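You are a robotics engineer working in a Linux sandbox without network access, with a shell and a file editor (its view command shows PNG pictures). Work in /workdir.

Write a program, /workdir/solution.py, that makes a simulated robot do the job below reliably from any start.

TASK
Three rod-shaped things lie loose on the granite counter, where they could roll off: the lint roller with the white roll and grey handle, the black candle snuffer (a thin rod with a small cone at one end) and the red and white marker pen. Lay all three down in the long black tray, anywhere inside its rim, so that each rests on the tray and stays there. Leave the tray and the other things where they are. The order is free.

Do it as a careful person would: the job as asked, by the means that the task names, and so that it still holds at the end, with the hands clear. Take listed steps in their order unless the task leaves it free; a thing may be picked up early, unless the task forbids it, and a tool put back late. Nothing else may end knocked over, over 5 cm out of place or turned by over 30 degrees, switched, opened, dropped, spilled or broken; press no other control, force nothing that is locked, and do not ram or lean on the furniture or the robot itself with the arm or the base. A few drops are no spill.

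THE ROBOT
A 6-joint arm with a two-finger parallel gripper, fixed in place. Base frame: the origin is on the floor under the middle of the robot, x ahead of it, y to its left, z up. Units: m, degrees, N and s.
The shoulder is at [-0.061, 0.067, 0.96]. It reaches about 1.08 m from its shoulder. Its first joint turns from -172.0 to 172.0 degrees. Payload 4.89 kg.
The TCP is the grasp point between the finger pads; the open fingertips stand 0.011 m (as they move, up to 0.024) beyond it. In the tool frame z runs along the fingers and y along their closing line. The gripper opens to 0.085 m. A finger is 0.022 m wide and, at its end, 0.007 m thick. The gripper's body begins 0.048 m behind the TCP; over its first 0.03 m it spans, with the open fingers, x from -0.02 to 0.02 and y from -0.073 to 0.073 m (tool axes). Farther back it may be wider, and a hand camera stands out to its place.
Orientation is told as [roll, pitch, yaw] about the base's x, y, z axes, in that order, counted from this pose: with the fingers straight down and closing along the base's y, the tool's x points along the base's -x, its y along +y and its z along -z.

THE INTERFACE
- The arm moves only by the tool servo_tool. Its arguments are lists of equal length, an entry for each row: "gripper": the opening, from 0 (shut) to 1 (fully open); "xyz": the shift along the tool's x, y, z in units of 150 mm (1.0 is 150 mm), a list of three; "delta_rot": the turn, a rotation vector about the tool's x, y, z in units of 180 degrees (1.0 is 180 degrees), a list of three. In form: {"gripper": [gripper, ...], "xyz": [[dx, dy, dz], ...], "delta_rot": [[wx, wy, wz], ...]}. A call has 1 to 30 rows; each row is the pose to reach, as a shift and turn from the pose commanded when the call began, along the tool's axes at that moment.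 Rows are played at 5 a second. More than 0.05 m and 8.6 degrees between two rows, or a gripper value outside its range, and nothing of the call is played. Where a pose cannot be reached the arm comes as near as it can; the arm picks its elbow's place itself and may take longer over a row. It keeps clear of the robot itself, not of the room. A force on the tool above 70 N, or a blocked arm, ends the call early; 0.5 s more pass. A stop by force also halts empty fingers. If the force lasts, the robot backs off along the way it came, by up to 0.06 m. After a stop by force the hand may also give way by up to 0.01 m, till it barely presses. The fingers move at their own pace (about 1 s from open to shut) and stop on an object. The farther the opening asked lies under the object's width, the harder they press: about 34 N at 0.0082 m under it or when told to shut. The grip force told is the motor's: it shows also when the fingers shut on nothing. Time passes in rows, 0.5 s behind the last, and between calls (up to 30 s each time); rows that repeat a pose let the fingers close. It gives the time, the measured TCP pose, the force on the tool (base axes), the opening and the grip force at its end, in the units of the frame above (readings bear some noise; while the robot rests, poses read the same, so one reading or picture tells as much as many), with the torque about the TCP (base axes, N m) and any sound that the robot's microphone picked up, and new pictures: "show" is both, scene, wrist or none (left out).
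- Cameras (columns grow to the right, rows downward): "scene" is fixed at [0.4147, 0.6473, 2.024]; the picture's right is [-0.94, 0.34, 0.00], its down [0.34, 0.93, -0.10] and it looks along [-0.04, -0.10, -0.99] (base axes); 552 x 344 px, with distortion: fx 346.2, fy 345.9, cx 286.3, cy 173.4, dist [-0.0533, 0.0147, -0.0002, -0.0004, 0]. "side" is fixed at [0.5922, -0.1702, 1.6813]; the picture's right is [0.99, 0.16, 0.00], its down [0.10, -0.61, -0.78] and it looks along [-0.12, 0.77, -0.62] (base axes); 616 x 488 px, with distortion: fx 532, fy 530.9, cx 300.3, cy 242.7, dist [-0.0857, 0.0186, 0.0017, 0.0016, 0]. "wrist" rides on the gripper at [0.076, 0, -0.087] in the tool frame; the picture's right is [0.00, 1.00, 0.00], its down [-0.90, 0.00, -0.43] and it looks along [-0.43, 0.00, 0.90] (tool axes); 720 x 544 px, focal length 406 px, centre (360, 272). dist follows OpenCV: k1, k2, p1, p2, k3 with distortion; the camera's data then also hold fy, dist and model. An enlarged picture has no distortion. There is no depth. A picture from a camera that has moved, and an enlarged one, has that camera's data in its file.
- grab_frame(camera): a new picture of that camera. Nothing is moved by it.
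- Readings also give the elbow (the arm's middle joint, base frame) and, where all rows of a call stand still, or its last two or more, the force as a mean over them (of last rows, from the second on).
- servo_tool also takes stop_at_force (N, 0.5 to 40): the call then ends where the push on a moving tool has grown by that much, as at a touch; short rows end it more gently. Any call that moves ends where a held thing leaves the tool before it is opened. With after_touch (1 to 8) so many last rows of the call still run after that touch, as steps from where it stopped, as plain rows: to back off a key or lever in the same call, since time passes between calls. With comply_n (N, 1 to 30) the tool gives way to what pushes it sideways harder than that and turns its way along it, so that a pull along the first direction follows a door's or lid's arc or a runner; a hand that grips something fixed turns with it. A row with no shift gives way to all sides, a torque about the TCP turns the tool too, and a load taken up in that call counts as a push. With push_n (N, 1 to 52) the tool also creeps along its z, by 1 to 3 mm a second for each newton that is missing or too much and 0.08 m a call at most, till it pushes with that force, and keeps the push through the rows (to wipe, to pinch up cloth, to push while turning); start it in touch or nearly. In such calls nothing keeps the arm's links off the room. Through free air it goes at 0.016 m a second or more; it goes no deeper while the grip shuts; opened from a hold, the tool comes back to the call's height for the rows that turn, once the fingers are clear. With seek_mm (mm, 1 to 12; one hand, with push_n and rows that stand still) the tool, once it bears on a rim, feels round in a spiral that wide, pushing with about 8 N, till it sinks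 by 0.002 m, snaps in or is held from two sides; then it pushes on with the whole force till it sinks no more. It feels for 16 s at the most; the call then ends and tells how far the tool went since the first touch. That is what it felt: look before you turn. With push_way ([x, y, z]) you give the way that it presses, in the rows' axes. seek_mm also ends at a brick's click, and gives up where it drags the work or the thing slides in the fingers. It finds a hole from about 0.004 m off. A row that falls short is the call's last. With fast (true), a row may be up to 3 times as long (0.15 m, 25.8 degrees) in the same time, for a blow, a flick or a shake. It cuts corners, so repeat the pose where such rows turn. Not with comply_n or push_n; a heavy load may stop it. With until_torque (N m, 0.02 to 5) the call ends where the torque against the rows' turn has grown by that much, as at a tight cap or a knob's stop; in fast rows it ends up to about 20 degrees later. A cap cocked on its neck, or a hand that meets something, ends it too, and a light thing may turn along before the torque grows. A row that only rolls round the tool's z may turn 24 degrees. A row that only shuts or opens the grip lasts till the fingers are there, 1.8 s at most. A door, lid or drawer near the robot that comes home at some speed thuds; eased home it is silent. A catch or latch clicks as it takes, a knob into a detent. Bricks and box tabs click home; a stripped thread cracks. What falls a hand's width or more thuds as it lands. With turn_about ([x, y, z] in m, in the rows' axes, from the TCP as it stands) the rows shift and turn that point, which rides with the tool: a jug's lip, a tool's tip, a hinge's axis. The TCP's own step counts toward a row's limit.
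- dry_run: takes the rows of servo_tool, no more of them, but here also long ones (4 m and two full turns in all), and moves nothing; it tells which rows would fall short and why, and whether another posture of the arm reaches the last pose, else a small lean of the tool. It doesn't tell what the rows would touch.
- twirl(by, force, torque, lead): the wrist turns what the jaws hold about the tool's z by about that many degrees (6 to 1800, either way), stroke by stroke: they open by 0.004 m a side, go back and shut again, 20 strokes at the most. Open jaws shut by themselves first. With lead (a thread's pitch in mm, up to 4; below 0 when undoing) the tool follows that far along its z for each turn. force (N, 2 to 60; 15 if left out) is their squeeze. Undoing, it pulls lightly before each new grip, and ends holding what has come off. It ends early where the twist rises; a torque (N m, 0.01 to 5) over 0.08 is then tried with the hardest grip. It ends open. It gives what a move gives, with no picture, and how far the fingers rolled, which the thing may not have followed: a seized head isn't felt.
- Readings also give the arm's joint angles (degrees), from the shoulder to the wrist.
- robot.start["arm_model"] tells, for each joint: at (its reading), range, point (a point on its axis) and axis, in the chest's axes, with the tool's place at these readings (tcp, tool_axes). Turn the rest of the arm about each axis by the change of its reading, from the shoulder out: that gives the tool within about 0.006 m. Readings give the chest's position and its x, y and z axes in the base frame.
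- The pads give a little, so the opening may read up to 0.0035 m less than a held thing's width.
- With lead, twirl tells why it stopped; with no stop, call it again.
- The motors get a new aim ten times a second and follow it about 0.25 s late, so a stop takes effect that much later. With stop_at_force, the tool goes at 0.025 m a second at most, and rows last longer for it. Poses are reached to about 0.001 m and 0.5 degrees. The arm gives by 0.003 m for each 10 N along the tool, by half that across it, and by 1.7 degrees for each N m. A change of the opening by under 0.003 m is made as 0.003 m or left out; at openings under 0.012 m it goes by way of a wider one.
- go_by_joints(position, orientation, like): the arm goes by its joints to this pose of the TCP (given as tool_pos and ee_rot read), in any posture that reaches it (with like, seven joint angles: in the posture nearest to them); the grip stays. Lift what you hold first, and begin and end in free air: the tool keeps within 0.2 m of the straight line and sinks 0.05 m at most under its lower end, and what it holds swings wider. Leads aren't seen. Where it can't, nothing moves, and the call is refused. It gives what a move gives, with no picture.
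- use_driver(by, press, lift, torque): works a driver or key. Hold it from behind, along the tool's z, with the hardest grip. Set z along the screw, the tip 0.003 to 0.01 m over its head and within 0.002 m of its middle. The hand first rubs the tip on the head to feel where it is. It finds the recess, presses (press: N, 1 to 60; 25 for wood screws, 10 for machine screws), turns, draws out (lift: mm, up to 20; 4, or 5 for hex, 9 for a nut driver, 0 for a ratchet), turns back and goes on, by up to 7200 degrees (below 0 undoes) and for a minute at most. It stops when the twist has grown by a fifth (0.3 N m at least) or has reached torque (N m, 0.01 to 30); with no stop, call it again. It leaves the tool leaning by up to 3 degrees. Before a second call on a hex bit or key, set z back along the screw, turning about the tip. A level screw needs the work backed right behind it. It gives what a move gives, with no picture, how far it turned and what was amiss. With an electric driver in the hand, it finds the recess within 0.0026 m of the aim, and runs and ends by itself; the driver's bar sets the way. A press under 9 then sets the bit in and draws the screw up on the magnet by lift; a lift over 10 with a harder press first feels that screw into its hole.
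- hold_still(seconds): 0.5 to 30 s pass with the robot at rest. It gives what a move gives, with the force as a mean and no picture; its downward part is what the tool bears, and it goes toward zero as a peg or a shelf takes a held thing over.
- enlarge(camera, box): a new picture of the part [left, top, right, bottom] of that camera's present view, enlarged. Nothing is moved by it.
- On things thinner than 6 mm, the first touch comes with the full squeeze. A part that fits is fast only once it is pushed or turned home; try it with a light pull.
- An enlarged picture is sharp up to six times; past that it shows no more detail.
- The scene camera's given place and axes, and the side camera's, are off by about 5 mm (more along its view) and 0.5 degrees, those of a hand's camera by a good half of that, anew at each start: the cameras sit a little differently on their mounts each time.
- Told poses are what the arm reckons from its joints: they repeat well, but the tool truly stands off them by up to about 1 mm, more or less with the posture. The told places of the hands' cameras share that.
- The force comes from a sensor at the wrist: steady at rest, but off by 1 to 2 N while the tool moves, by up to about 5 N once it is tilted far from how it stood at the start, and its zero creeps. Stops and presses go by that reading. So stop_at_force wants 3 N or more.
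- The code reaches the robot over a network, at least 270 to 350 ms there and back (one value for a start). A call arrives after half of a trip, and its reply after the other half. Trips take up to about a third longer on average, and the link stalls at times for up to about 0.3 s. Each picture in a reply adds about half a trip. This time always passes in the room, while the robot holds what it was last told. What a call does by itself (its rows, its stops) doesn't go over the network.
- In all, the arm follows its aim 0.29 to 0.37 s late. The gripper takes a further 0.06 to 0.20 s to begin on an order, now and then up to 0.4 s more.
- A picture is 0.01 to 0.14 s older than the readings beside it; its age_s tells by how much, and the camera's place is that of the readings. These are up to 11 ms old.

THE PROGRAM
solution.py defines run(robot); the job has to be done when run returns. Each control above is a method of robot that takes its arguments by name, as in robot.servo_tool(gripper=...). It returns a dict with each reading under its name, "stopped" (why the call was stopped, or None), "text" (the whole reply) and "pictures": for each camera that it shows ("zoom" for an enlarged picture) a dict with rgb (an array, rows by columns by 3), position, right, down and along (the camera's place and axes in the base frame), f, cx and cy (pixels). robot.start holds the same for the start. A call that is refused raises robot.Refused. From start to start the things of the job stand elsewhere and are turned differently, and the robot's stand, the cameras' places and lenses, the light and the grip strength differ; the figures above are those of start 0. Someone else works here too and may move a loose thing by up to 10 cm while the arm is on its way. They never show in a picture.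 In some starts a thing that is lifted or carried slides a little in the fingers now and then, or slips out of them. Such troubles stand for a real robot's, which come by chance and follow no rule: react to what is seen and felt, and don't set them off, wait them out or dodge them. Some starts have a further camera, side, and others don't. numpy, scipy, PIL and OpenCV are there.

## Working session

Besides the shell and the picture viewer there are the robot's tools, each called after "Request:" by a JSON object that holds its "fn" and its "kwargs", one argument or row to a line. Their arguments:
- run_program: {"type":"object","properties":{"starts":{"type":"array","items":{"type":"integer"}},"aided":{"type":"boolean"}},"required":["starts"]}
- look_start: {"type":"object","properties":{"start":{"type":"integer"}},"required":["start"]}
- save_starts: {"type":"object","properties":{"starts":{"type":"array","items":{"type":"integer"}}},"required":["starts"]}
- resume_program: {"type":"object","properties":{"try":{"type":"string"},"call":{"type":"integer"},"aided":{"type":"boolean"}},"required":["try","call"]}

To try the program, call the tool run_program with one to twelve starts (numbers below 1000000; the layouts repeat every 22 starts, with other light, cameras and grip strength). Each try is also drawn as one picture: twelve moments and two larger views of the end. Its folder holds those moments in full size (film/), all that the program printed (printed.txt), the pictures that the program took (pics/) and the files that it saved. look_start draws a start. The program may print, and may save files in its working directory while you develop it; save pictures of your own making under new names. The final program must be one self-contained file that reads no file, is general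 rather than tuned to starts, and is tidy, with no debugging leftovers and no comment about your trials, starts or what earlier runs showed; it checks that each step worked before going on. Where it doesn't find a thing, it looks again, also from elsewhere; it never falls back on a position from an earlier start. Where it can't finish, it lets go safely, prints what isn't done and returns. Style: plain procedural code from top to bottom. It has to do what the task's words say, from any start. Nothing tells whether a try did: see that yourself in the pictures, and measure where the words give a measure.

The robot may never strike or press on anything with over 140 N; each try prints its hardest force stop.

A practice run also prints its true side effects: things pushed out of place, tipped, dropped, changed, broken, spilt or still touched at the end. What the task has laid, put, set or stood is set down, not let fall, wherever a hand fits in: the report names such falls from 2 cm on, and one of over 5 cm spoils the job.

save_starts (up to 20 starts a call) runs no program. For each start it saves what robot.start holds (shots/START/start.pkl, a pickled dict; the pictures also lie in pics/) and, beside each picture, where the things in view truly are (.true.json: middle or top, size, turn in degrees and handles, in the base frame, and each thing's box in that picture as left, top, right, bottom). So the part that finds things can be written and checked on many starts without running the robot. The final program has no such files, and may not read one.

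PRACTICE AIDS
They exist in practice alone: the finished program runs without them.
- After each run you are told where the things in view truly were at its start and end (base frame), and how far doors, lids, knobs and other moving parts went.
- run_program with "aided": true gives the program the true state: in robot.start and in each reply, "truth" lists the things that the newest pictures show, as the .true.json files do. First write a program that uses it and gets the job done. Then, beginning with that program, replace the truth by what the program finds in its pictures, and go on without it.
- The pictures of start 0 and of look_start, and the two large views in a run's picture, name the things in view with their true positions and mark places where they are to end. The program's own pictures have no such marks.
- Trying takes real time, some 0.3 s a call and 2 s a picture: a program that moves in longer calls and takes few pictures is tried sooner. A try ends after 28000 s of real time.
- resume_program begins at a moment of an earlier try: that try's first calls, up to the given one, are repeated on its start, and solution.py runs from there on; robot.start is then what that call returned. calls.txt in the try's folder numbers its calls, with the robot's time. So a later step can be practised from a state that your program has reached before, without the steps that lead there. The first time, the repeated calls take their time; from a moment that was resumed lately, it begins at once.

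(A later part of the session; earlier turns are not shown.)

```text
7] -17 [0.963, 1.027] 15
[{'name': 'lint roller', 'centre': [0.734, 0.398, 0.995], 'size': [0.217, 0.051, 0.051], 'yaw': -48.0, 'tilt': 15, 'foot_top_z': [0.963, 1.027], 'handles': [[0.696, 0.44, 0.996]]}]
[83.7] gap 0.0511 F [0.2, -0.2, -0.5] M [0.04, 0.04, 0.0] stop None near [-0.0006 -0.0003  0.0054  0.0017 -0.0017 -0.0017]
[86.4] gap 0.0511 F [0.4, 0.0, 0.8] M [0.04, 0.07, 0.0] stop stopped in row 9: the force on the tool changed by as much as was asked; the commanded pose now lies on the row's line, as far along as the tool got touch [ 0.0002 -0.0002  0.0003 -0.     -0.0017 -0.0017]
[{'name': 'lint roller', 'centre': [0.734, 0.398, 0.964], 'size': [0.217, 0.051, 0.051], 'yaw': -48.0, 'tilt': 15, 'foot_top_z': [0.932, 0.996], 'handles': [[0.696, 0.44, 0.964]]}]
[88.5] gap 0.0605 F [0.4, -0.1, 0.6] M [0.01, 0.06, 0.0] stop None open
== candle snuffer [0.015  3.1416 0.     0.     0.006 ] [0.3828 0.6967 0.9734 2.2864 0.     0.    ] [ 0.6498  0.5225  0.9774 -0.733   0.      0.    ]
[113.2] gap 0.0232 F [-0.4, 0.3, 0.5] M [-0.03, -0.05, 0.01] stop None down [ 0.0005  0.0003 -0.0004 -0.      0.0017  0.0017]
[115.8] gap 0.0049 F [0.1, 0.5, 0.9] M [0.02, 0.04, -0.02] stop None shut 28.5
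[{'name': 'candle snuffer', 'centre': [0.373, 0.708, 0.956], 'size': [0.218, 0.034, 0.045], 'yaw': -49.0, 'tilt': 1, 'foot_top_z': [0.933, 0.98]}]
[118.3] gap 0.0049 F [0.2, 0.2, -0.5] M [-0.02, 0.03, -0.01] stop None carry
[125.0] gap 0.0049 F [-0.4, 0.1, 0.4] M [-0.01, -0.06, -0.01] stop None carry
[126.9] gap 0.0049 F [-0.1, 0.0, -0.6] M [0.01, -0.02, 0.0] stop None carry
[129.9] gap 0.0049 F [0.0, 0.2, -0.5] M [-0.03, 0.01, 0.0] stop None carry
    above candle snuffer candle snuffer moved [ 0.288 -0.195] -173 [0.969, 1.016] 1
[{'name': 'candle snuffer', 'centre': [0.661, 0.513, 0.992], 'size': [0.218, 0.034, 0.045], 'yaw': 138.0, 'tilt': 1, 'foot_top_z': [0.969, 1.016]}]
[133.2] gap 0.0049 F [0.2, -0.6, -0.1] M [0.1, 0.03, 0.0] stop None near [ 0.0005 -0.0007  0.0053  0.      0.      0.007 ]
[136.2] gap 0.0049 F [-0.2, 0.5, 0.6] M [-0.14, -0.14, 0.01] stop stopped in row 10: the force on the tool changed by as much as was asked; the commanded pose now lies on the row's line, as far along as the tool got touch [ 0.0005  0.0002 -0.0002 -0.     -0.0052 -0.0052]
[{'name': 'candle snuffer', 'centre': [0.661, 0.513, 0.96], 'size': [0.218, 0.034, 0.045], 'yaw': 138.0, 'tilt': 1, 'foot_top_z': [0.937, 0.984]}]
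[138.3] gap 0.014 F [0.6, 0.0, 0.3] M [0.0, 0.09, 0.01] stop None open

start 14: the program ran to its end; ended at 157 s after 76 calls; force stops 0; side effects: none; picture: runs/006_start14/film.png
truly, at the start (base frame, m): candle snuffer middle [0.453, 0.664, 0.956], turned -27.0 degrees; black tray top [0.743, 0.388, 0.938], turned -45.0 degrees; lint roller middle [0.584, 0.744, 0.96], turned -50.0 degrees; marker pen middle [0.577, 0.583, 0.943], turned 45.0 degrees; left stocking holder middle [0.838, -0.137, 0.893], turned -45.0 degrees; stocking loop middle [0.814, -0.163, 0.844], turned -46.0 degrees
truly, at the end (base frame, m): candle snuffer middle [0.718, 0.457, 0.96], turned 138.0 degrees; black tray top [0.743, 0.389, 0.938], turned -45.0 degrees; lint roller middle [0.787, 0.344, 0.964], turned -48.0 degrees; marker pen middle [0.654, 0.452, 0.947], turned 129.0 degrees; cookie tin lid middle [0.383, 0.819, 1.155], turned -45.0 degrees; tall cookie tin middle [0.383, 0.819, 1.048], turned -45.0 degrees; ceramic cottage middle [0.709, 0.705, 1.354], turned -45.0 degrees; pottery penguin middle [0.799, 0.471, 0.994], turned -75.0 degrees
': [0.217, 0.051, 0.051], 'yaw': -48.0, 'tilt': 16, 'foot_top_z': [0.96, 1.029], 'handles': [[0.75, 0.386, 0.996]]}]
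[87.6] gap 0.0513 F [-0.4, -0.2, -0.8] M [0.04, -0.05, 0.01] stop None near [ 0.0003  0.0001  0.0054 -0.0041  0.0034 -0.0035]
[89.5] gap 0.0513 F [-0.1, 0.0, -0.3] M [-0.01, -0.05, 0.02] stop stopped in row 5: the force on the tool changed by as much as was asked; the commanded pose now lies on the row's line, as far along as the tool got touch [-0.0001 -0.0003  0.0031 -0.0041  0.0034 -0.0052]
[{'name': 'lint roller', 'centre': [0.787, 0.344, 0.965], 'size': [0.217, 0.051, 0.051], 'yaw': -48.0, 'tilt': 16, 'foot_top_z': [0.932, 0.999], 'handles': [[0.749, 0.386, 0.966]]}]
[91.6] gap 0.0603 F [0.2, -0.2, 0.2] M [0.04, 0.04, 0.02] stop None open
== candle snuffer [0.015 0.    0.    0.    0.006] [ 0.4664  0.6572  0.9734 -0.4712  0.      0.    ] [0.7038 0.4685 0.9774 2.4086 0.     0.    ]
[117.9] gap 0.0223 F [0.3, -0.6, -0.3] M [0.09, 0.04, 0.01] stop None down [-0.0005  0.0005  0.0003 -0.0052  0.0017 -0.0017]
[120.4] gap 0.0049 F [0.4, -0.6, -0.1] M [0.11, 0.03, 0.02] stop None shut 24.7
[{'name': 'candle snuffer', 'centre': [0.453, 0.664, 0.956], 'size': [0.218, 0.034, 0.045], 'yaw': -27.0, 'tilt': 0, 'foot_top_z': [0.933, 0.98]}]
[122.9] gap 0.0049 F [0.2, -0.9, -1.4] M [0.13, 0.04, 0.0] stop None carry
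[129.1] gap 0.0049 F [0.1, -0.6, -1.3] M [0.06, 0.02, 0.01] stop None carry
[130.9] gap 0.0049 F [-0.6, -0.2, -1.1] M [0.01, -0.08, 0.02] stop None carry
[133.8] gap 0.0049 F [0.3, -0.3, -1.2] M [0.05, 0.03, 0.01] stop None carry
    above candle snuffer candle snuffer moved [ 0.264 -0.208] 165 [0.962, 1.022] 4
[{'name': 'candle snuffer', 'centre': [0.717, 0.456, 0.992], 'size': [0.218, 0.034, 0.045], 'yaw': 138.0, 'tilt': 4, 'foot_top_z': [0.962, 1.022]}]
[137.2] gap 0.0049 F [0.3, -0.5, 1.3] M [0.15, 0.12, 0.01] stop None near [-0.0006 -0.0003  0.0056 -0.      0.     -0.0087]
[140.1] gap 0.0049 F [-0.2, -0.6, 0.3] M [0.06, -0.07, 0.01] stop stopped in row 10: the force on the tool changed by as much as was asked; the commanded pose now lies on the row's line, as far along as the tool got touch [ 0.0003  0.0003  0.0004  0.      0.0052 -0.0052]
[{'name': 'candle snuffer', 'centre': [0.718, 0.457, 0.96], 'size': [0.218, 0.034, 0.045], 'yaw': 138.0, 'tilt': 0, 'foot_top_z': [0.937, 0.984]}]
[142.5] gap 0.0139 F [0.0, -0.6, -0.3] M [0.1, -0.01, 0.0] stop None open
    laid candle snuffer candle snuffer moved [ 0.003  -0.0015] 0 [0.937, 0.984] 0

start 15: the program ran to its end; ended at 158 s after 76 calls; force stops 0; side effects: none; picture: runs/006_start15/film.png
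truly, at the start (base frame, m): candle snuffer middle [0.428, 0.76, 0.956], turned -45.0 degrees; black tray top [0.779, 0.423, 0.938], turned -45.0 degrees; lint roller middle [0.582, 0.783, 0.96], turned -46.0 degrees; marker pen middle [0.572, 0.623, 0.943], turned -85.0 degrees
truly, at the end (base frame, m): candle snuffer middle [0.709, 0.45, 0.96], turned 132.0 degrees; black tray top [0.779, 0.423, 0.938], turned -45.0 degrees; lint roller middle [0.823, 0.378, 0.964], turned -42.0 degrees; marker pen middle [0.714, 0.512, 0.947], turned -39.0 degrees; cookie tin lid middle [0.419, 0.853, 1.155], turned -45.0 degrees; tall cookie tin middle [0.419, 0.853, 1.048], turned -45.0 degrees; ceramic cottage middle [0.744, 0.74, 1.354], turned -45.0 degrees; pottery penguin middle [0.836, 0.505, 0.994], turned -75.0 degrees
] 21
[{'name': 'lint roller', 'centre': [0.824, 0.378, 0.995], 'size': [0.217, 0.051, 0.051], 'yaw': -41.0, 'tilt': 21, 'foot_top_z': [0.961, 1.028], 'handles': [[0.781, 0.416, 0.995]]}]
[84.2] gap 0.0516 F [0.5, -0.5, -0.9] M [0.11, 0.09, 0.0] stop None near [0.0006 0.0004 0.0051 0.0032 0.0017 0.    ]
[87.0] gap 0.0516 F [0.1, -0.6, 0.0] M [0.02, -0.05, -0.01] stop stopped in row 10: the force on the tool changed by as much as was asked; the commanded pose now lies on the row's line, as far along as the tool got touch [-0.0002  0.0005  0.0004  0.0017  0.      0.0035]
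[{'name': 'lint roller', 'centre': [0.823, 0.378, 0.964], 'size': [0.217, 0.051, 0.051], 'yaw': -42.0, 'tilt': 20, 'foot_top_z': [0.931, 0.998], 'handles': [[0.781, 0.416, 0.965]]}]
[89.3] gap 0.0605 F [0.2, 0.1, -0.5] M [-0.01, 0.02, -0.01] stop None open
== candle snuffer [ 0.015   3.1416  0.     -0.3491  0.006 ] [ 0.44    0.748   0.973   2.3562  0.     -0.3491] [ 0.6971  0.4637  0.977  -0.8378  0.     -0.3491]
[118.5] gap 0.0224 F [-0.2, -0.2, 0.5] M [-0.02, -0.07, 0.0] stop None down [-0.     -0.0001 -0.0002 -0.0052  0.     -0.0017]
[121.0] gap 0.0048 F [-0.2, 0.4, 0.3] M [-0.1, -0.07, 0.02] stop None shut 26.5
[{'name': 'candle snuffer', 'centre': [0.428, 0.76, 0.956], 'size': [0.218, 0.034, 0.045], 'yaw': -45.0, 'tilt': 0, 'foot_top_z': [0.933, 0.98]}]
[123.5] gap 0.0048 F [-0.2, 0.7, -1.5] M [-0.11, -0.01, 0.02] stop None carry
[127.1] gap 0.0048 F [-0.5, 0.5, -0.6] M [-0.1, -0.09, -0.01] stop None carry
[133.7] gap 0.0048 F [1.2, -0.5, -0.6] M [0.1, 0.17, -0.05] stop None carry
[136.6] gap 0.0048 F [0.8, -0.4, -0.4] M [0.07, 0.12, -0.05] stop None carry
    above candle snuffer candle snuffer moved [ 0.281 -0.309] 177 [0.969, 1.015] 0
[{'name': 'candle snuffer', 'centre': [0.709, 0.451, 0.992], 'size': [0.218, 0.034, 0.045], 'yaw': 132.0, 'tilt': 0, 'foot_top_z': [0.969, 1.015]}]
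[139.9] gap 0.0048 F [0.9, -0.9, -0.2] M [0.16, 0.13, -0.01] stop None near [ 0.0005 -0.0001  0.0059  0.0023  0.0016 -0.    ]
[142.7] gap 0.0048 F [0.2, -0.9, 0.3] M [0.1, 0.0, 0.02] stop stopped in row 10: the force on the tool changed by as much as was asked; the commanded pose now lies on the row's line, as far along as the tool got touch [ 0.0003  0.0004 -0.      0.0023  0.0016 -0.0017]
[{'name': 'candle snuffer', 'centre': [0.709, 0.451, 0.96], 'size': [0.218, 0.034, 0.045], 'yaw': 132.0, 'tilt': 0, 'foot_top_z': [0.937, 0.984]}]
[144.8] gap 0.014 F [0.8, -0.8, -0.1] M [0.13, 0.14, -0.01] stop None open

start 16: the program ran to its end; ended at 148 s after 73 calls; force stops 0; side effects: none; picture: runs/006_start16/film.png
truly, at the start (base frame, m): candle snuffer middle [0.476, 0.739, 0.956], turned -34.0 degrees; black tray top [0.751, 0.451, 0.938], turned -45.0 degrees; lint roller middle [0.543, 0.8, 0.96], turned -45.0 degrees; marker pen middle [0.585, 0.646, 0.943], turned 45.0 degrees
truly, at the end (base frame, m): candle snuffer middle [0.681, 0.477, 0.96], turned 129.0 degrees; black tray top [0.751, 0.451, 0.938], turned -45.0 degrees; lint roller middle [0.795, 0.405, 0.964], turned -39.0 degrees; marker pen middle [0.686, 0.54, 0.947], turned -39.0 degrees; cookie tin lid middle [0.39, 0.882, 1.155], turned -45.0 degrees; tall cookie tin middle [0.39, 0.882, 1.048], turned -45.0 degrees; ceramic cottage middle [0.709, 0.776, 1.354], turned -45.0 degrees; pottery penguin middle [0.807, 0.533, 0.994], turned -75.0 degrees
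.0248 F [0.3, -0.1, -0.7] M [0.05, 0.08, 0.0] stop None carry
[81.2] gap 0.0248 F [0.0, -0.2, -1.2] M [0.08, 0.06, 0.0] stop None carry
    above lint roller lint roller moved [ 0.253 -0.394] 6 [0.957, 1.031] 21
[{'name': 'lint roller', 'centre': [0.796, 0.406, 0.994], 'size': [0.217, 0.051, 0.051], 'yaw': -39.0, 'tilt': 21, 'foot_top_z': [0.957, 1.031], 'handles': [[0.752, 0.442, 0.996]]}]
[84.7] gap 0.0248 F [-0.4, 0.5, -0.1] M [-0.08, -0.12, 0.01] stop None near [0.0004 0.0007 0.0061 0.     0.0017 0.    ]
[87.3] gap 0.0248 F [-0.1, -0.3, 1.1] M [0.09, -0.08, -0.01] stop stopped in row 9: the force on the tool changed by as much as was asked; the commanded pose now lies on the row's line, as far along as the tool got touch [ 0.0001 -0.      0.      0.      0.0017 -0.0035]
[{'name': 'lint roller', 'centre': [0.796, 0.406, 0.964], 'size': [0.217, 0.051, 0.051], 'yaw': -39.0, 'tilt': 21, 'foot_top_z': [0.931, 0.997], 'handles': [[0.752, 0.442, 0.964]]}]
[89.6] gap 0.0347 F [-0.7, -0.4, 0.4] M [0.08, -0.12, -0.01] stop None open
== candle snuffer [0.015  0.     0.1222 0.     0.006 ] [ 0.488   0.73    0.9733 -0.5661  0.1222  0.    ] [0.6717 0.4912 0.9773 2.2788 0.1222 0.    ]
[117.1] gap 0.0229 F [-0.2, -0.2, 0.2] M [0.04, -0.05, 0.0] stop None down [-0.0001  0.0001  0.0003  0.0004  0.0017  0.0018]
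[119.4] gap 0.0049 F [-0.4, 0.1, 0.5] M [0.03, -0.08, 0.01] stop None shut 18.5
[{'name': 'candle snuffer', 'centre': [0.477, 0.739, 0.956], 'size': [0.218, 0.034, 0.045], 'yaw': -34.0, 'tilt': 1, 'foot_top_z': [0.933, 0.98]}]
[121.8] gap 0.0049 F [0.2, -0.9, -0.2] M [0.14, 0.03, -0.01] stop None carry
[127.8] gap 0.0049 F [-0.6, 0.3, -0.5] M [-0.02, -0.08, 0.0] stop None carry
    above candle snuffer candle snuffer moved [ 0.203 -0.262] 163 [0.956, 1.018] 4
[{'name': 'candle snuffer', 'centre': [0.68, 0.477, 0.987], 'size': [0.218, 0.034, 0.045], 'yaw': 129.0, 'tilt': 4, 'foot_top_z': [0.956, 1.018]}]
[131.3] gap 0.0049 F [0.0, -0.6, 0.4] M [0.08, -0.01, 0.01] stop stopped in row 9: the force on the tool changed by as much as was asked; the commanded pose now lies on the row's line, as far along as the tool got near [ 0.0001 -0.0006  0.0069  0.0047 -0.0017 -0.0053]
[{'name': 'candle snuffer', 'centre': [0.681, 0.477, 0.96], 'size': [0.218, 0.034, 0.045], 'yaw': 129.0, 'tilt': 0, 'foot_top_z': [0.937, 0.984]}]
[133.3] gap 0.014 F [-0.2, -0.5, 0.1] M [0.09, -0.03, 0.0] stop None open
    laid candle snuffer candle snuffer moved [ 0.0005 -0.002 ] 0 [0.937, 0.984] 0

start 17: the program ran to its end; ended at 155 s after 75 calls; force stops 0; side effects: none; picture: runs/006_start17/film.png
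truly, at the start (base frame, m): candle snuffer middle [0.327, 0.719, 0.956], turned -45.0 degrees; black tray top [0.678, 0.383, 0.938], turned -45.0 degrees; lint roller middle [0.588, 0.682, 0.96], turned 155.0 degrees; marker pen middle [0.45, 0.561, 0.943], turned 144.0 degrees; cookie tin lid middle [0.317, 0.814, 1.155], turned -45.0 degrees; tall cookie tin middle [0.317, 0.814, 1.048], turned -45.0 degrees
truly, at the end (base frame, m): candle snuffer middle [0.748, 0.354, 0.96], turned -48.0 degrees; black tray top [0.678, 0.383, 0.938], turned -45.0 degrees; lint roller middle [0.635, 0.429, 0.964], turned 139.0 degrees; marker pen middle [0.743, 0.294, 0.947], turned 141.0 degrees; cookie tin lid middle [0.317, 0.814, 1.155], turned -45.0 degrees; tall cookie tin middle [0.317, 0.814, 1.048], turned -45.0 degrees; ceramic cottage middle [0.638, 0.705, 1.354], turned -45.0 degrees; pottery penguin middle [0.734, 0.465, 0.994], turned -75.0 degrees
051], 'yaw': 138.0, 'tilt': 14, 'foot_top_z': [0.964, 1.027], 'handles': [[0.677, 0.39, 0.996]]}]
[88.9] gap 0.0515 F [-0.3, -0.3, -0.8] M [0.02, -0.07, 0.02] stop None near [-0.0003  0.0004  0.0054  0.0049 -0.0017  0.0035]
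[91.5] gap 0.0515 F [-0.6, 0.1, 0.1] M [-0.03, -0.11, 0.01] stop stopped in row 8: the force on the tool changed by as much as was asked; the commanded pose now lies on the row's line, as far along as the tool got touch [ 0.0001 -0.0001  0.0002  0.0049 -0.0017  0.0035]
[{'name': 'lint roller', 'centre': [0.634, 0.427, 0.964], 'size': [0.217, 0.051, 0.051], 'yaw': 139.0, 'tilt': 14, 'foot_top_z': [0.932, 0.995], 'handles': [[0.677, 0.39, 0.964]]}]
[93.9] gap 0.0605 F [-0.1, -0.1, -0.1] M [0.02, -0.04, 0.0] stop None open
    laid lint roller lint roller moved [0.0011 0.0019] 1 [0.931, 0.996] 18
== candle snuffer [ 0.015   3.1416  0.     -0.1745  0.006 ] [ 0.3383  0.7077  0.9733  2.3562  0.     -0.1745] [ 0.7592  0.3431  0.9773  2.3038  0.     -0.1745]
[118.4] gap 0.0224 F [0.0, -0.3, 0.1] M [0.04, -0.02, -0.01] stop None down [ 0.0002  0.0005  0.0003  0.      0.     -0.0052]
[121.0] gap 0.0048 F [-0.2, -0.3, 0.2] M [0.05, -0.04, 0.0] stop None shut 32.4
[{'name': 'candle snuffer', 'centre': [0.327, 0.719, 0.956], 'size': [0.218, 0.034, 0.045], 'yaw': -45.0, 'tilt': 1, 'foot_top_z': [0.933, 0.98]}]
[123.6] gap 0.0048 F [0.0, -0.2, -0.8] M [0.01, 0.01, -0.01] stop None carry
[129.6] gap 0.0048 F [-0.5, -0.5, -0.6] M [0.06, -0.07, -0.03] stop None carry
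[129.6] gap 0.0048 F [-0.5, -0.5, -0.6] M [0.06, -0.07, -0.03] stop None carry
[132.0] gap 0.0048 F [0.1, -0.5, -0.5] M [0.06, -0.01, -0.01] stop None carry
    above candle snuffer candle snuffer moved [ 0.422 -0.364] -3 [0.968, 1.016] 1
[{'name': 'candle snuffer', 'centre': [0.749, 0.355, 0.992], 'size': [0.218, 0.034, 0.045], 'yaw': -48.0, 'tilt': 1, 'foot_top_z': [0.968, 1.016]}]
[135.3] gap 0.0048 F [-0.3, -0.4, -0.3] M [0.05, -0.06, -0.02] stop None near [ 0.0004  0.      0.0051 -0.0021 -0.0017 -0.0017]
[138.1] gap 0.0048 F [-0.2, -0.3, 0.9] M [0.15, 0.06, 0.0] stop stopped in row 9: the force on the tool changed by as much as was asked; the commanded pose now lies on the row's line, as far along as the tool got touch [-0.0005 -0.0002  0.0007 -0.0027 -0.0052 -0.0017]
[{'name': 'candle snuffer', 'centre': [0.748, 0.355, 0.961], 'size': [0.218, 0.034, 0.045], 'yaw': -48.0, 'tilt': 1, 'foot_top_z': [0.937, 0.984]}]
[140.3] gap 0.0141 F [0.2, -0.3, -0.1] M [0.06, 0.03, 0.0] stop None open

start 18: the program ran to its end; ended at 148 s after 74 calls; force stops 0; side effects: none; picture: runs/006_start18/film.png
truly, at the start (base frame, m): candle snuffer middle [0.311, 0.736, 0.956], turned -45.0 degrees; black tray top [0.662, 0.399, 0.938], turned -45.0 degrees; lint roller middle [0.453, 0.658, 0.96], turned 43.0 degrees; marker pen middle [0.496, 0.593, 0.943], turned 45.0 degrees; cookie tin lid middle [0.301, 0.83, 1.155], turned -45.0 degrees; tall cookie tin middle [0.301, 0.83, 1.048], turned -45.0 degrees
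truly, at the end (base frame, m): candle snuffer middle [0.687, 0.332, 0.96], turned -42.0 degrees; black tray top [0.662, 0.399, 0.938], turned -45.0 degrees; lint roller middle [0.619, 0.443, 0.964], turned 132.0 degrees; marker pen middle [0.753, 0.335, 0.947], turned 129.0 degrees; cookie tin lid middle [0.301, 0.83, 1.155], turned -45.0 degrees; tall cookie tin middle [0.301, 0.83, 1.048], turned -45.0 degrees; ceramic cottage middle [0.603, 0.74, 1.354], turned -45.0 degrees; pottery penguin middle [0.717, 0.482, 0.994], turned -75.0 degrees
t roller lint roller moved [ 0.166 -0.216] 89 [0.964, 1.022] 2
[{'name': 'lint roller', 'centre': [0.618, 0.442, 0.993], 'size': [0.217, 0.051, 0.051], 'yaw': 132.0, 'tilt': 2, 'foot_top_z': [0.964, 1.022], 'handles': [[0.656, 0.4, 0.995]]}]
[82.4] gap 0.0513 F [0.0, 0.1, 3.0] M [0.13, 0.18, 0.01] stop None near [ 0.0002  0.0005  0.006   0.0035 -0.0035 -0.0035]
[84.6] gap 0.0513 F [-0.6, 0.2, -0.6] M [-0.02, -0.07, 0.0] stop stopped in row 6: the force on the tool changed by as much as was asked; the commanded pose now lies on the row's line, as far along as the tool got touch [ 0.0001  0.0004  0.0045  0.0035 -0.0052 -0.0052]
[{'name': 'lint roller', 'centre': [0.619, 0.443, 0.965], 'size': [0.217, 0.051, 0.051], 'yaw': 132.0, 'tilt': 1, 'foot_top_z': [0.938, 0.992], 'handles': [[0.657, 0.401, 0.966]]}]
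[86.8] gap 0.0603 F [-0.3, 0.4, 0.1] M [-0.06, -0.04, 0.0] stop None open
== candle snuffer [ 0.015   3.1416  0.     -0.1745  0.006 ] [ 0.3223  0.7247  0.9733  2.3562  0.     -0.1745] [ 0.7019  0.3178  0.9773  2.4086  0.     -0.1745]
[113.0] gap 0.0225 F [0.1, 0.1, 1.1] M [-0.03, -0.03, 0.01] stop None down [-0.     -0.0002 -0.0002  0.0003  0.0017 -0.0017]
[115.6] gap 0.0048 F [0.1, 0.2, 1.0] M [-0.01, 0.0, 0.01] stop None shut 24.7
[{'name': 'candle snuffer', 'centre': [0.311, 0.736, 0.956], 'size': [0.218, 0.034, 0.045], 'yaw': -45.0, 'tilt': 0, 'foot_top_z': [0.933, 0.98]}]
[118.2] gap 0.0048 F [0.0, 0.0, -0.3] M [-0.01, -0.02, -0.01] stop None carry
[124.3] gap 0.0048 F [-0.2, 0.6, -0.3] M [-0.1, -0.03, 0.0] stop None carry
[126.2] gap 0.0048 F [0.0, 0.4, 0.0] M [-0.08, -0.01, 0.01] stop None carry
[128.6] gap 0.0048 F [0.4, 0.1, 0.1] M [-0.03, 0.03, 0.03] stop None carry
    above candle snuffer candle snuffer moved [ 0.378 -0.406] 3 [0.96, 1.027] 6
[{'name': 'candle snuffer', 'centre': [0.689, 0.33, 0.994], 'size': [0.218, 0.034, 0.045], 'yaw': -42.0, 'tilt': 6, 'foot_top_z': [0.96, 1.027]}]
[131.6] gap 0.0048 F [0.7, 0.0, -0.1] M [0.0, 0.08, 0.01] stop stopped in row 9: the force on the tool changed by as much as was asked; the commanded pose now lies on the row's line, as far along as the tool got near [-0.      0.0001  0.0086 -0.0032  0.0017 -0.0035]
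[{'name': 'candle snuffer', 'centre': [0.689, 0.33, 0.971], 'size': [0.218, 0.034, 0.045], 'yaw': -42.0, 'tilt': 5, 'foot_top_z': [0.938, 1.004]}]
[133.8] gap 0.0141 F [0.5, -0.1, 0.5] M [0.01, 0.05, 0.01] stop None open
    laid candle snuffer candle snuffer moved [-0.003   0.0035] 0 [0.937, 0.984] 0

start 19: the program ran to its end; ended at 177 s after 94 calls; force stops 0; side effects: none; picture: runs/006_start19/film.png
truly, at the start (base frame, m): candle snuffer middle [0.399, 0.789, 0.956], turned -45.0 degrees; black tray top [0.75, 0.453, 0.938], turned -45.0 degrees; lint roller middle [0.542, 0.802, 0.96], turned -45.0 degrees; marker pen middle [0.623, 0.678, 0.943], turned 58.0 degrees
truly, at the end (base frame, m): candle snuffer middle [0.68, 0.481, 0.96], turned 132.0 degrees; black tray top [0.75, 0.453, 0.938], turned -45.0 degrees; lint roller middle [0.795, 0.408, 0.964], turned -42.0 degrees; marker pen middle [0.685, 0.542, 0.947], turned -39.0 degrees; cookie tin lid middle [0.389, 0.884, 1.155], turned -45.0 degrees; tall cookie tin middle [0.389, 0.884, 1.048], turned -45.0 degrees; ceramic cottage middle [0.709, 0.776, 1.354], turned -45.0 degrees; pottery penguin middle [0.805, 0.535, 0.994], turned -75.0 degrees
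me': 'lint roller', 'centre': [0.795, 0.409, 0.992], 'size': [0.217, 0.051, 0.051], 'yaw': -42.0, 'tilt': 70, 'foot_top_z': [0.957, 1.027], 'handles': [[0.753, 0.447, 0.993]]}]
[112.2] gap 0.0511 F [-0.8, -0.3, -0.9] M [0.06, -0.07, 0.08] stop None near [ 0.0005 -0.0004  0.0059  0.0041  0.0034  0.0017]
[113.9] gap 0.0511 F [-0.6, 0.2, 0.3] M [-0.03, -0.07, 0.05] stop stopped in row 5: the force on the tool changed by as much as was asked; the commanded pose now lies on the row's line, as far along as the tool got touch [ 0.0004 -0.0002  0.0052  0.0027  0.0052 -0.0052]
[{'name': 'lint roller', 'centre': [0.795, 0.408, 0.965], 'size': [0.217, 0.051, 0.051], 'yaw': -42.0, 'tilt': 70, 'foot_top_z': [0.931, 1.0], 'handles': [[0.753, 0.446, 0.966]]}]
[115.8] gap 0.0601 F [-0.7, -0.3, 0.0] M [0.06, -0.08, 0.07] stop None open
== candle snuffer [ 0.015   3.1416  0.     -0.3491  0.006 ] [ 0.411   0.777   0.973   2.3562  0.     -0.3491] [ 0.6681  0.4937  0.977  -0.8378  0.     -0.3491]
[138.9] gap 0.023 F [1.5, 0.5, -0.5] M [-0.06, 0.21, 0.01] stop None down [-0.     -0.0001 -0.0003  0.0018  0.0049 -0.0052]
[141.2] gap 0.0047 F [1.1, 0.4, -0.3] M [-0.07, 0.14, -0.02] stop None shut 38.2
[{'name': 'candle snuffer', 'centre': [0.399, 0.789, 0.956], 'size': [0.218, 0.034, 0.045], 'yaw': -45.0, 'tilt': 1, 'foot_top_z': [0.933, 0.98]}]
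[143.5] gap 0.0047 F [0.8, -0.4, -1.5] M [0.05, 0.15, -0.06] stop None carry
[146.2] gap 0.0047 F [0.8, 0.1, -1.0] M [0.0, 0.13, -0.04] stop None carry
[152.7] gap 0.0047 F [-1.1, -0.3, -0.8] M [0.03, -0.13, 0.13] stop None carry
[156.3] gap 0.0047 F [-1.3, 0.1, -0.5] M [0.01, -0.14, 0.14] stop None carry
    above candle snuffer candle snuffer moved [ 0.281 -0.307] 177 [0.97, 1.017] 0
[{'name': 'candle snuffer', 'centre': [0.68, 0.482, 0.993], 'size': [0.218, 0.034, 0.045], 'yaw': 132.0, 'tilt': 0, 'foot_top_z': [0.97, 1.017]}]
[159.4] gap 0.0047 F [-0.6, 0.0, -0.9] M [0.02, -0.07, 0.13] stop None near [-0.0003  0.0006  0.0056 -0.0029 -0.0033 -0.0017]
[162.3] gap 0.0047 F [-0.5, -0.2, 0.9] M [-0.14, -0.23, 0.16] stop stopped in row 10: the force on the tool changed by as much as was asked; the commanded pose now lies on the row's line, as far along as the tool got touch [-0.0004 -0.0002  0.0002 -0.0023  0.0033 -0.0017]
[{'name': 'candle snuffer', 'centre': [0.68, 0.481, 0.961], 'size': [0.218, 0.034, 0.045], 'yaw': 132.0, 'tilt': 1, 'foot_top_z': [0.937, 0.984]}]
[164.4] gap 0.014 F [-0.7, -0.5, -0.6] M [0.08, -0.08, 0.14] stop None open

start 20: the program ran to its end; ended at 152 s after 74 calls; force stops 0; side effects: none; picture: runs/006_start20/film.png
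truly, at the start (base frame, m): candle snuffer middle [0.372, 0.745, 0.956], turned -45.0 degrees; black tray top [0.723, 0.409, 0.938], turned -45.0 degrees; lint roller middle [0.515, 0.758, 0.96], turned -45.0 degrees; marker pen middle [0.53, 0.578, 0.943], turned 23.0 degrees; long black tray middle [0.723, 0.409, 0.945], turned -45.0 degrees; pottery penguin middle [0.779, 0.491, 0.994], turned -75.0 degrees
truly, at the end (base frame, m): candle snuffer middle [0.653, 0.437, 0.96], turned 132.0 degrees; black tray top [0.723, 0.409, 0.938], turned -45.0 degrees; lint roller middle [0.766, 0.362, 0.964], turned -42.0 degrees; marker pen middle [0.659, 0.498, 0.947], turned -39.0 degrees; cookie tin lid middle [0.362, 0.84, 1.155], turned -45.0 degrees; tall cookie tin middle [0.362, 0.84, 1.048], turned -45.0 degrees; ceramic cottage middle [0.674, 0.74, 1.354], turned -45.0 degrees; pottery penguin middle [0.779, 0.491, 0.994], turned -75.0 degrees
ndles': [[0.724, 0.403, 0.996]]}]
[82.2] gap 0.0514 F [-0.5, 0.0, -1.4] M [0.0, -0.06, 0.02] stop None near [ 0.0006 -0.      0.0049 -0.004  -0.0069 -0.0017]
[84.9] gap 0.0514 F [-0.8, -0.3, -0.3] M [0.0, -0.12, 0.0] stop stopped in row 9: the force on the tool changed by as much as was asked; the commanded pose now lies on the row's line, as far along as the tool got touch [ 0.0007 -0.0004  0.0009 -0.0032 -0.0017 -0.0017]
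    touch lint roller lint roller moved [ 0.002 -0.001] 0 [0.935, 0.993] 7
[{'name': 'lint roller', 'centre': [0.768, 0.365, 0.964], 'size': [0.217, 0.051, 0.051], 'yaw': -42.0, 'tilt': 7, 'foot_top_z': [0.935, 0.993], 'handles': [[0.726, 0.402, 0.964]]}]
[87.2] gap 0.0605 F [-0.5, -0.3, 0.1] M [0.04, -0.09, 0.01] stop None open
    laid lint roller lint roller moved [-0.0011 -0.0029] 0 [0.938, 0.989] 0
== candle snuffer [0.015  0.     0.1222 0.3491 0.006 ] [ 0.3836  0.7325  0.973  -0.7581  0.1222  0.3491] [0.6416 0.4501 0.977  2.3312 0.1222 0.3491]
[114.0] gap 0.0227 F [-0.7, -0.3, 0.0] M [0.04, -0.1, -0.02] stop None down [-0.0002  0.0004  0.0002  0.     -0.0026  0.0061]
[116.5] gap 0.0049 F [-0.9, -0.3, 0.2] M [0.03, -0.13, -0.03] stop None shut 28.3
[{'name': 'candle snuffer', 'centre': [0.372, 0.746, 0.956], 'size': [0.218, 0.034, 0.045], 'yaw': -45.0, 'tilt': 0, 'foot_top_z': [0.933, 0.98]}]
[119.0] gap 0.0049 F [-0.6, -0.5, -1.6] M [0.11, -0.06, -0.04] stop None carry
[122.2] gap 0.0049 F [-1.2, -0.6, -1.5] M [0.1, -0.14, -0.05] stop None carry
[122.2] gap 0.0049 F [-1.2, -0.6, -1.5] M [0.1, -0.14, -0.05] stop None carry
[128.6] gap 0.0049 F [-0.3, 0.8, -0.8] M [-0.12, -0.04, 0.0] stop None carry
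    above candle snuffer candle snuffer moved [ 0.28 -0.31] 177 [0.966, 1.015] 1
[{'name': 'candle snuffer', 'centre': [0.652, 0.436, 0.991], 'size': [0.218, 0.034, 0.045], 'yaw': 132.0, 'tilt': 1, 'foot_top_z': [0.966, 1.015]}]
[131.8] gap 0.0049 F [-0.2, 0.6, -0.6] M [-0.08, -0.02, 0.01] stop None near [-0.0002  0.0001  0.0053  0.0045  0.0008  0.0028]
[134.6] gap 0.0049 F [0.1, 0.6, 0.4] M [-0.09, -0.02, -0.02] stop stopped in row 10: the force on the tool changed by as much as was asked; the commanded pose now lies on the row's line, as far along as the tool got touch [-0.0002  0.0004  0.0001 -0.0012  0.0006  0.0063]
[{'name': 'candle snuffer', 'centre': [0.653, 0.437, 0.96], 'size': [0.218, 0.034, 0.045], 'yaw': 132.0, 'tilt': 0, 'foot_top_z': [0.937, 0.984]}]
[136.6] gap 0.014 F [-0.4, 0.7, -0.1] M [-0.1, -0.05, 0.01] stop None open

start 21: the program ran to its end; ended at 178 s after 92 calls; force stops 0; side effects: none; picture: runs/006_start21/film.png
truly, at the start (base frame, m): candle snuffer middle [0.356, 0.761, 0.956], turned -45.0 degrees; black tray top [0.707, 0.425, 0.938], turned -45.0 degrees; lint roller middle [0.499, 0.774, 0.96], turned -45.0 degrees; marker pen middle [0.512, 0.612, 0.943], turned 26.0 degrees
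truly, at the end (base frame, m): candle snuffer middle [0.638, 0.451, 0.96], turned 132.0 degrees; black tray top [0.707, 0.425, 0.938], turned -45.0 degrees; lint roller middle [0.752, 0.381, 0.964], turned -42.0 degrees; marker pen middle [0.642, 0.514, 0.947], turned -39.0 degrees; cookie tin lid middle [0.347, 0.855, 1.155], turned -45.0 degrees; tall cookie tin middle [0.347, 0.855, 1.048], turned -45.0 degrees; ceramic cottage middle [0.673, 0.741, 1.354], turned -45.0 degrees; pottery penguin middle [0.763, 0.507, 0.994], turned -75.0 degrees
e down [-0.0001  0.0001  0.0003  0.0006  0.0034 -0.007 ]
[109.7] gap 0.0048 F [0.8, -0.1, -0.3] M [0.02, 0.12, -0.01] stop None shut 33.4
[{'name': 'candle snuffer', 'centre': [0.356, 0.761, 0.956], 'size': [0.218, 0.034, 0.045], 'yaw': -45.0, 'tilt': 0, 'foot_top_z': [0.933, 0.98]}]
[112.1] gap 0.0 F [0.5, 0.2, -0.7] M [-0.01, 0.07, -0.01] stop stopped in row 5: the held thing left the tool; the commanded pose is now the measured one carry
[{'name': 'candle snuffer', 'centre': [0.356, 0.762, 0.956], 'size': [0.218, 0.034, 0.045], 'yaw': -45.0, 'tilt': 0, 'foot_top_z': [0.933, 0.98]}]
[114.4] gap 0.014 F [0.5, 0.2, -0.9] M [-0.02, 0.08, -0.01] stop None open
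    laid candle snuffer candle snuffer moved [-0.2805  0.309 ] -177 [0.933, 0.98] 0
== candle snuffer [ 0.015   3.1416  0.     -0.1745  0.006 ] [ 0.3673  0.7507  0.9733  2.3562  0.     -0.1745] [ 0.6258  0.4649  0.9773 -0.8378  0.     -0.1745]
[139.9] gap 0.0228 F [0.7, -0.1, -0.3] M [0.02, 0.11, -0.01] stop None down [ 0.0006 -0.0004  0.0006 -0.0044 -0.0052 -0.0017]
[142.3] gap 0.0048 F [0.9, 0.0, -0.4] M [0.0, 0.15, 0.01] stop None shut 33.1
[{'name': 'candle snuffer', 'centre': [0.356, 0.762, 0.956], 'size': [0.218, 0.034, 0.045], 'yaw': -45.0, 'tilt': 1, 'foot_top_z': [0.933, 0.98]}]
[144.7] gap 0.0048 F [0.7, -0.4, -1.5] M [0.09, 0.14, -0.02] stop None carry
[147.5] gap 0.0048 F [0.4, 0.1, -0.9] M [-0.01, 0.09, 0.0] stop None carry
[154.1] gap 0.0048 F [-0.6, -0.2, -0.2] M [0.01, -0.12, 0.01] stop None carry
[157.8] gap 0.0044 F [-0.7, 0.3, -0.4] M [-0.07, -0.11, 0.02] stop None carry
    above candle snuffer candle snuffer moved [ 0.281 -0.309] 177 [0.97, 1.029] 4
[{'name': 'candle snuffer', 'centre': [0.637, 0.453, 0.999], 'size': [0.218, 0.034, 0.045], 'yaw': 132.0, 'tilt': 4, 'foot_top_z': [0.97, 1.029]}]
[161.0] gap 0.0044 F [-0.8, 0.3, -0.3] M [-0.07, -0.13, 0.01] stop None near [ 0.0002  0.0004  0.0048  0.0014 -0.0017 -0.0017]
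[163.7] gap 0.0044 F [-0.7, 0.4, 1.2] M [0.02, -0.05, 0.02] stop stopped in row 9: the force on the tool changed by as much as was asked; the commanded pose now lies on the row's line, as far along as the tool got touch [-0.     -0.0003  0.0001  0.0014 -0.0017  0.0017]
[{'name': 'candle snuffer', 'centre': [0.637, 0.452, 0.967], 'size': [0.218, 0.034, 0.045], 'yaw': 132.0, 'tilt': 3, 'foot_top_z': [0.938, 0.996]}]
[165.8] gap 0.014 F [-0.9, 0.5, 0.3] M [-0.1, -0.14, 0.02] stop None open
    laid candle snuffer candle snuffer moved [ 0.0015 -0.002 ] 0 [0.937, 0.984] 0
```

```bash
cd /workdir && cut -c1-250 runs/006_start11/printed.txt; for s in 10 12 13 14 15 16 17 18 19 20 21; do echo == $s; grep -E "(hover|down|survey|round).*moved|left the tool|blocked" runs/006_start$s/printed.txt | cut -c1-170; done
```

```text
True [21.1, 17.8, 0.0, 60.8, 89.6, 85.3, -23.4]
True [34.2, 17.3, 0.0, 63.4, 88.7, 84.3, -35.6]
True [11.8, 24.5, 0.0, 54.2, 88.8, 88.3, -8.2]
== marker pen [0.     3.1416 0.     0.     0.0168] [0.596  0.496  0.9598 0.1222 0.     0.    ] [ 0.7578  0.3986  0.9638 -0.6807  0.      0.    ]
[24.0] gap 0.0363 F [0.1, -0.1, 0.7] M [0.01, 0.04, 0.01] stop None down [-0.0003  0.      0.0003 -0.0018 -0.0035 -0.0017]
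[26.3] gap 0.0168 F [-0.2, 0.0, 0.4] M [0.0, 0.0, -0.01] stop None shut 28.1
[{'name': 'marker pen', 'centre': [0.596, 0.497, 0.943], 'size': [0.135, 0.02, 0.018], 'yaw': -173.0, 'tilt': 3, 'foot_top_z': [0.934, 0.952]}]
[28.7] gap 0.0168 F [0.1, 0.0, -0.6] M [0.02, 0.03, -0.01] stop None carry
[31.9] gap 0.0168 F [-0.4, 0.2, -0.2] M [-0.02, -0.03, -0.02] stop None carry
    above marker pen marker pen moved [ 0.163 -0.096] -46 [0.97, 0.989] 2
[{'name': 'marker pen', 'centre': [0.759, 0.401, 0.98], 'size': [0.135, 0.02, 0.018], 'yaw': 141.0, 'tilt': 2, 'foot_top_z': [0.97, 0.989]}]
[35.1] gap 0.0168 F [0.1, -0.4, 0.1] M [0.06, 0.04, 0.01] stop None near [0.0005 0.0007 0.0053 0.     0.     0.0035]
[38.0] gap 0.0168 F [0.4, 0.1, 1.0] M [-0.01, 0.05, 0.01] stop stopped in row 10: the force on the tool changed by as much as was asked; the commanded pose now lies on the row's line, as far along as the tool got touch [-0.0001 -0.0003  0.0005  0.   
[{'name': 'marker pen', 'centre': [0.759, 0.4, 0.947], 'size': [0.135, 0.02, 0.018], 'yaw': 141.0, 'tilt': 2, 'foot_top_z': [0.938, 0.956]}]
[40.3] gap 0.0277 F [0.2, 0.1, 0.6] M [0.0, 0.05, 0.01] stop None open
== lint roller [ 0.05    3.1416 -0.2443 -0.1745  0.0056] [ 0.6829  0.615   0.9649  0.8378 -0.2443 -0.1745] [ 0.903   0.2298  0.9689  2.4086 -0.2443 -0.1745]
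    hover lint roller lint roller moved [-0.013  0.052] 5 [0.934, 0.986] 1
== lint roller [ 0.03    3.1416 -0.3665 -0.3491  0.0105] [ 0.6819  0.6793  0.9687  0.925  -0.3665 -0.3491] [ 0.8887  0.2398  0.9727  2.4086 -0.3665 -0.3491]
[68.0] gap 0.0693 F [-0.5, 1.3, -1.0] M [-0.13, -0.09, -0.12] stop None down [-0.0005  0.0009  0.0005  0.0039  0.0001  0.0023]
[71.1] gap 0.0515 F [-0.7, 1.1, -1.5] M [-0.08, -0.17, -0.11] stop None shut 28.2
[{'name': 'lint roller', 'centre': [0.704, 0.704, 0.96], 'size': [0.217, 0.051, 0.051], 'yaw': -127.0, 'tilt': 0, 'foot_top_z': [0.934, 0.985], 'handles': [[0.738, 0.749, 0.96]]}]
[73.6] gap 0.0515 F [-0.7, 1.4, -3.0] M [-0.1, -0.17, -0.11] stop None carry
[78.4] gap 0.0515 F [-0.8, 0.6, -1.9] M [0.04, -0.06, -0.05] stop None carry
[78.4] gap 0.0515 F [-0.8, 0.6, -1.9] M [0.04, -0.06, -0.05] stop None carry
[81.0] gap 0.0515 F [-0.9, -0.4, -1.7] M [0.17, -0.04, -0.05] stop stopped in row 5: the arm was blocked (forearm on something outside); the commanded pose is now the measured one carry
    above lint roller lint roller moved [ 0.103 -0.377] 86 [0.969, 1.021] 0
[{'name': 'lint roller', 'centre': [0.807, 0.327, 0.995], 'size': [0.217, 0.051, 0.051], 'yaw': -41.0, 'tilt': 0, 'foot_top_z': [0.969, 1.021], 'handles': [[0.765, 0.364, 0.995]]}]
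[83.3] gap 0.0607 F [-0.5, -0.1, -0.3] M [0.11, -0.01, -0.02] stop None open
    laid lint roller lint roller moved [-0.0581  0.0691] 10 [0.928, 1.0] 36
== candle snuffer [ 0.035   3.1416 -0.1222 -0.1745  0.006 ] [ 0.4848  0.6336  0.9777  0.9524 -0.1222 -0.1745] [ 0.8517  0.2385  0.9817  2.4359 -0.1222 -0.1745]
[108.1] gap 0.0228 F [-0.6, 0.2, -0.3] M [0.0, -0.06, -0.05] stop None down [-0.0005 -0.0007  0.0003  0.0036  0.0001  0.0004]
[110.6] gap 0.005 F [-0.7, 0.4, -0.6] M [0.0, -0.09, -0.04] stop None shut 24.1
[{'name': 'candle snuffer', 'centre': [0.507, 0.662, 0.956], 'size': [0.218, 0.034, 0.045], 'yaw': -127.0, 'tilt': 1, 'foot_top_z': [0.933, 0.98]}]
[113.0] gap 0.005 F [-0.5, 0.4, -1.9] M [-0.03, -0.08, -0.03] stop None carry
[118.0] gap 0.005 F [-0.5, 0.4, -1.0] M [-0.02, -0.04, -0.01] stop None carry
[118.0] gap 0.005 F [-0.5, 0.4, -1.0] M [-0.02, -0.04, -0.01] stop None carry
[120.6] gap 0.005 F [-0.6, -0.2, -0.8] M [0.04, -0.07, -0.01] stop stopped in row 9: the arm was blocked (forearm on something outside); the commanded pose is now the measured one carry
    above candle snuffer candle snuffer moved [ 0.312 -0.391] 85 [0.971, 1.017] 1
[{'name': 'candle snuffer', 'centre': [0.819, 0.271, 0.994], 'size': [0.218, 0.034, 0.045], 'yaw': -42.0, 'tilt': 1, 'foot_top_z': [0.971, 1.017]}]
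[122.6] gap 0.0139 F [-0.6, 0.1, 0.0] M [0.02, -0.06, -0.02] stop None open
    laid candle snuffer candle snuffer moved [-0.0074  0.0068] -1 [0.937, 0.984] 0
== 10
== 12
== 13
== 14
== 15
== 16
== 17
== 18
== 19
[68.7] gap 0.0 F [-0.7, -0.5, 0.0] M [0.07, -0.06, 0.05] stop stopped in row 7: the held thing left the tool; the commanded pose is now the measured one carry
== 20
== 21
[112.1] gap 0.0 F [0.5, 0.2, -0.7] M [-0.01, 0.07, -0.01] stop stopped in row 5: the held thing left the tool; the commanded pose is now the measured one carry
```

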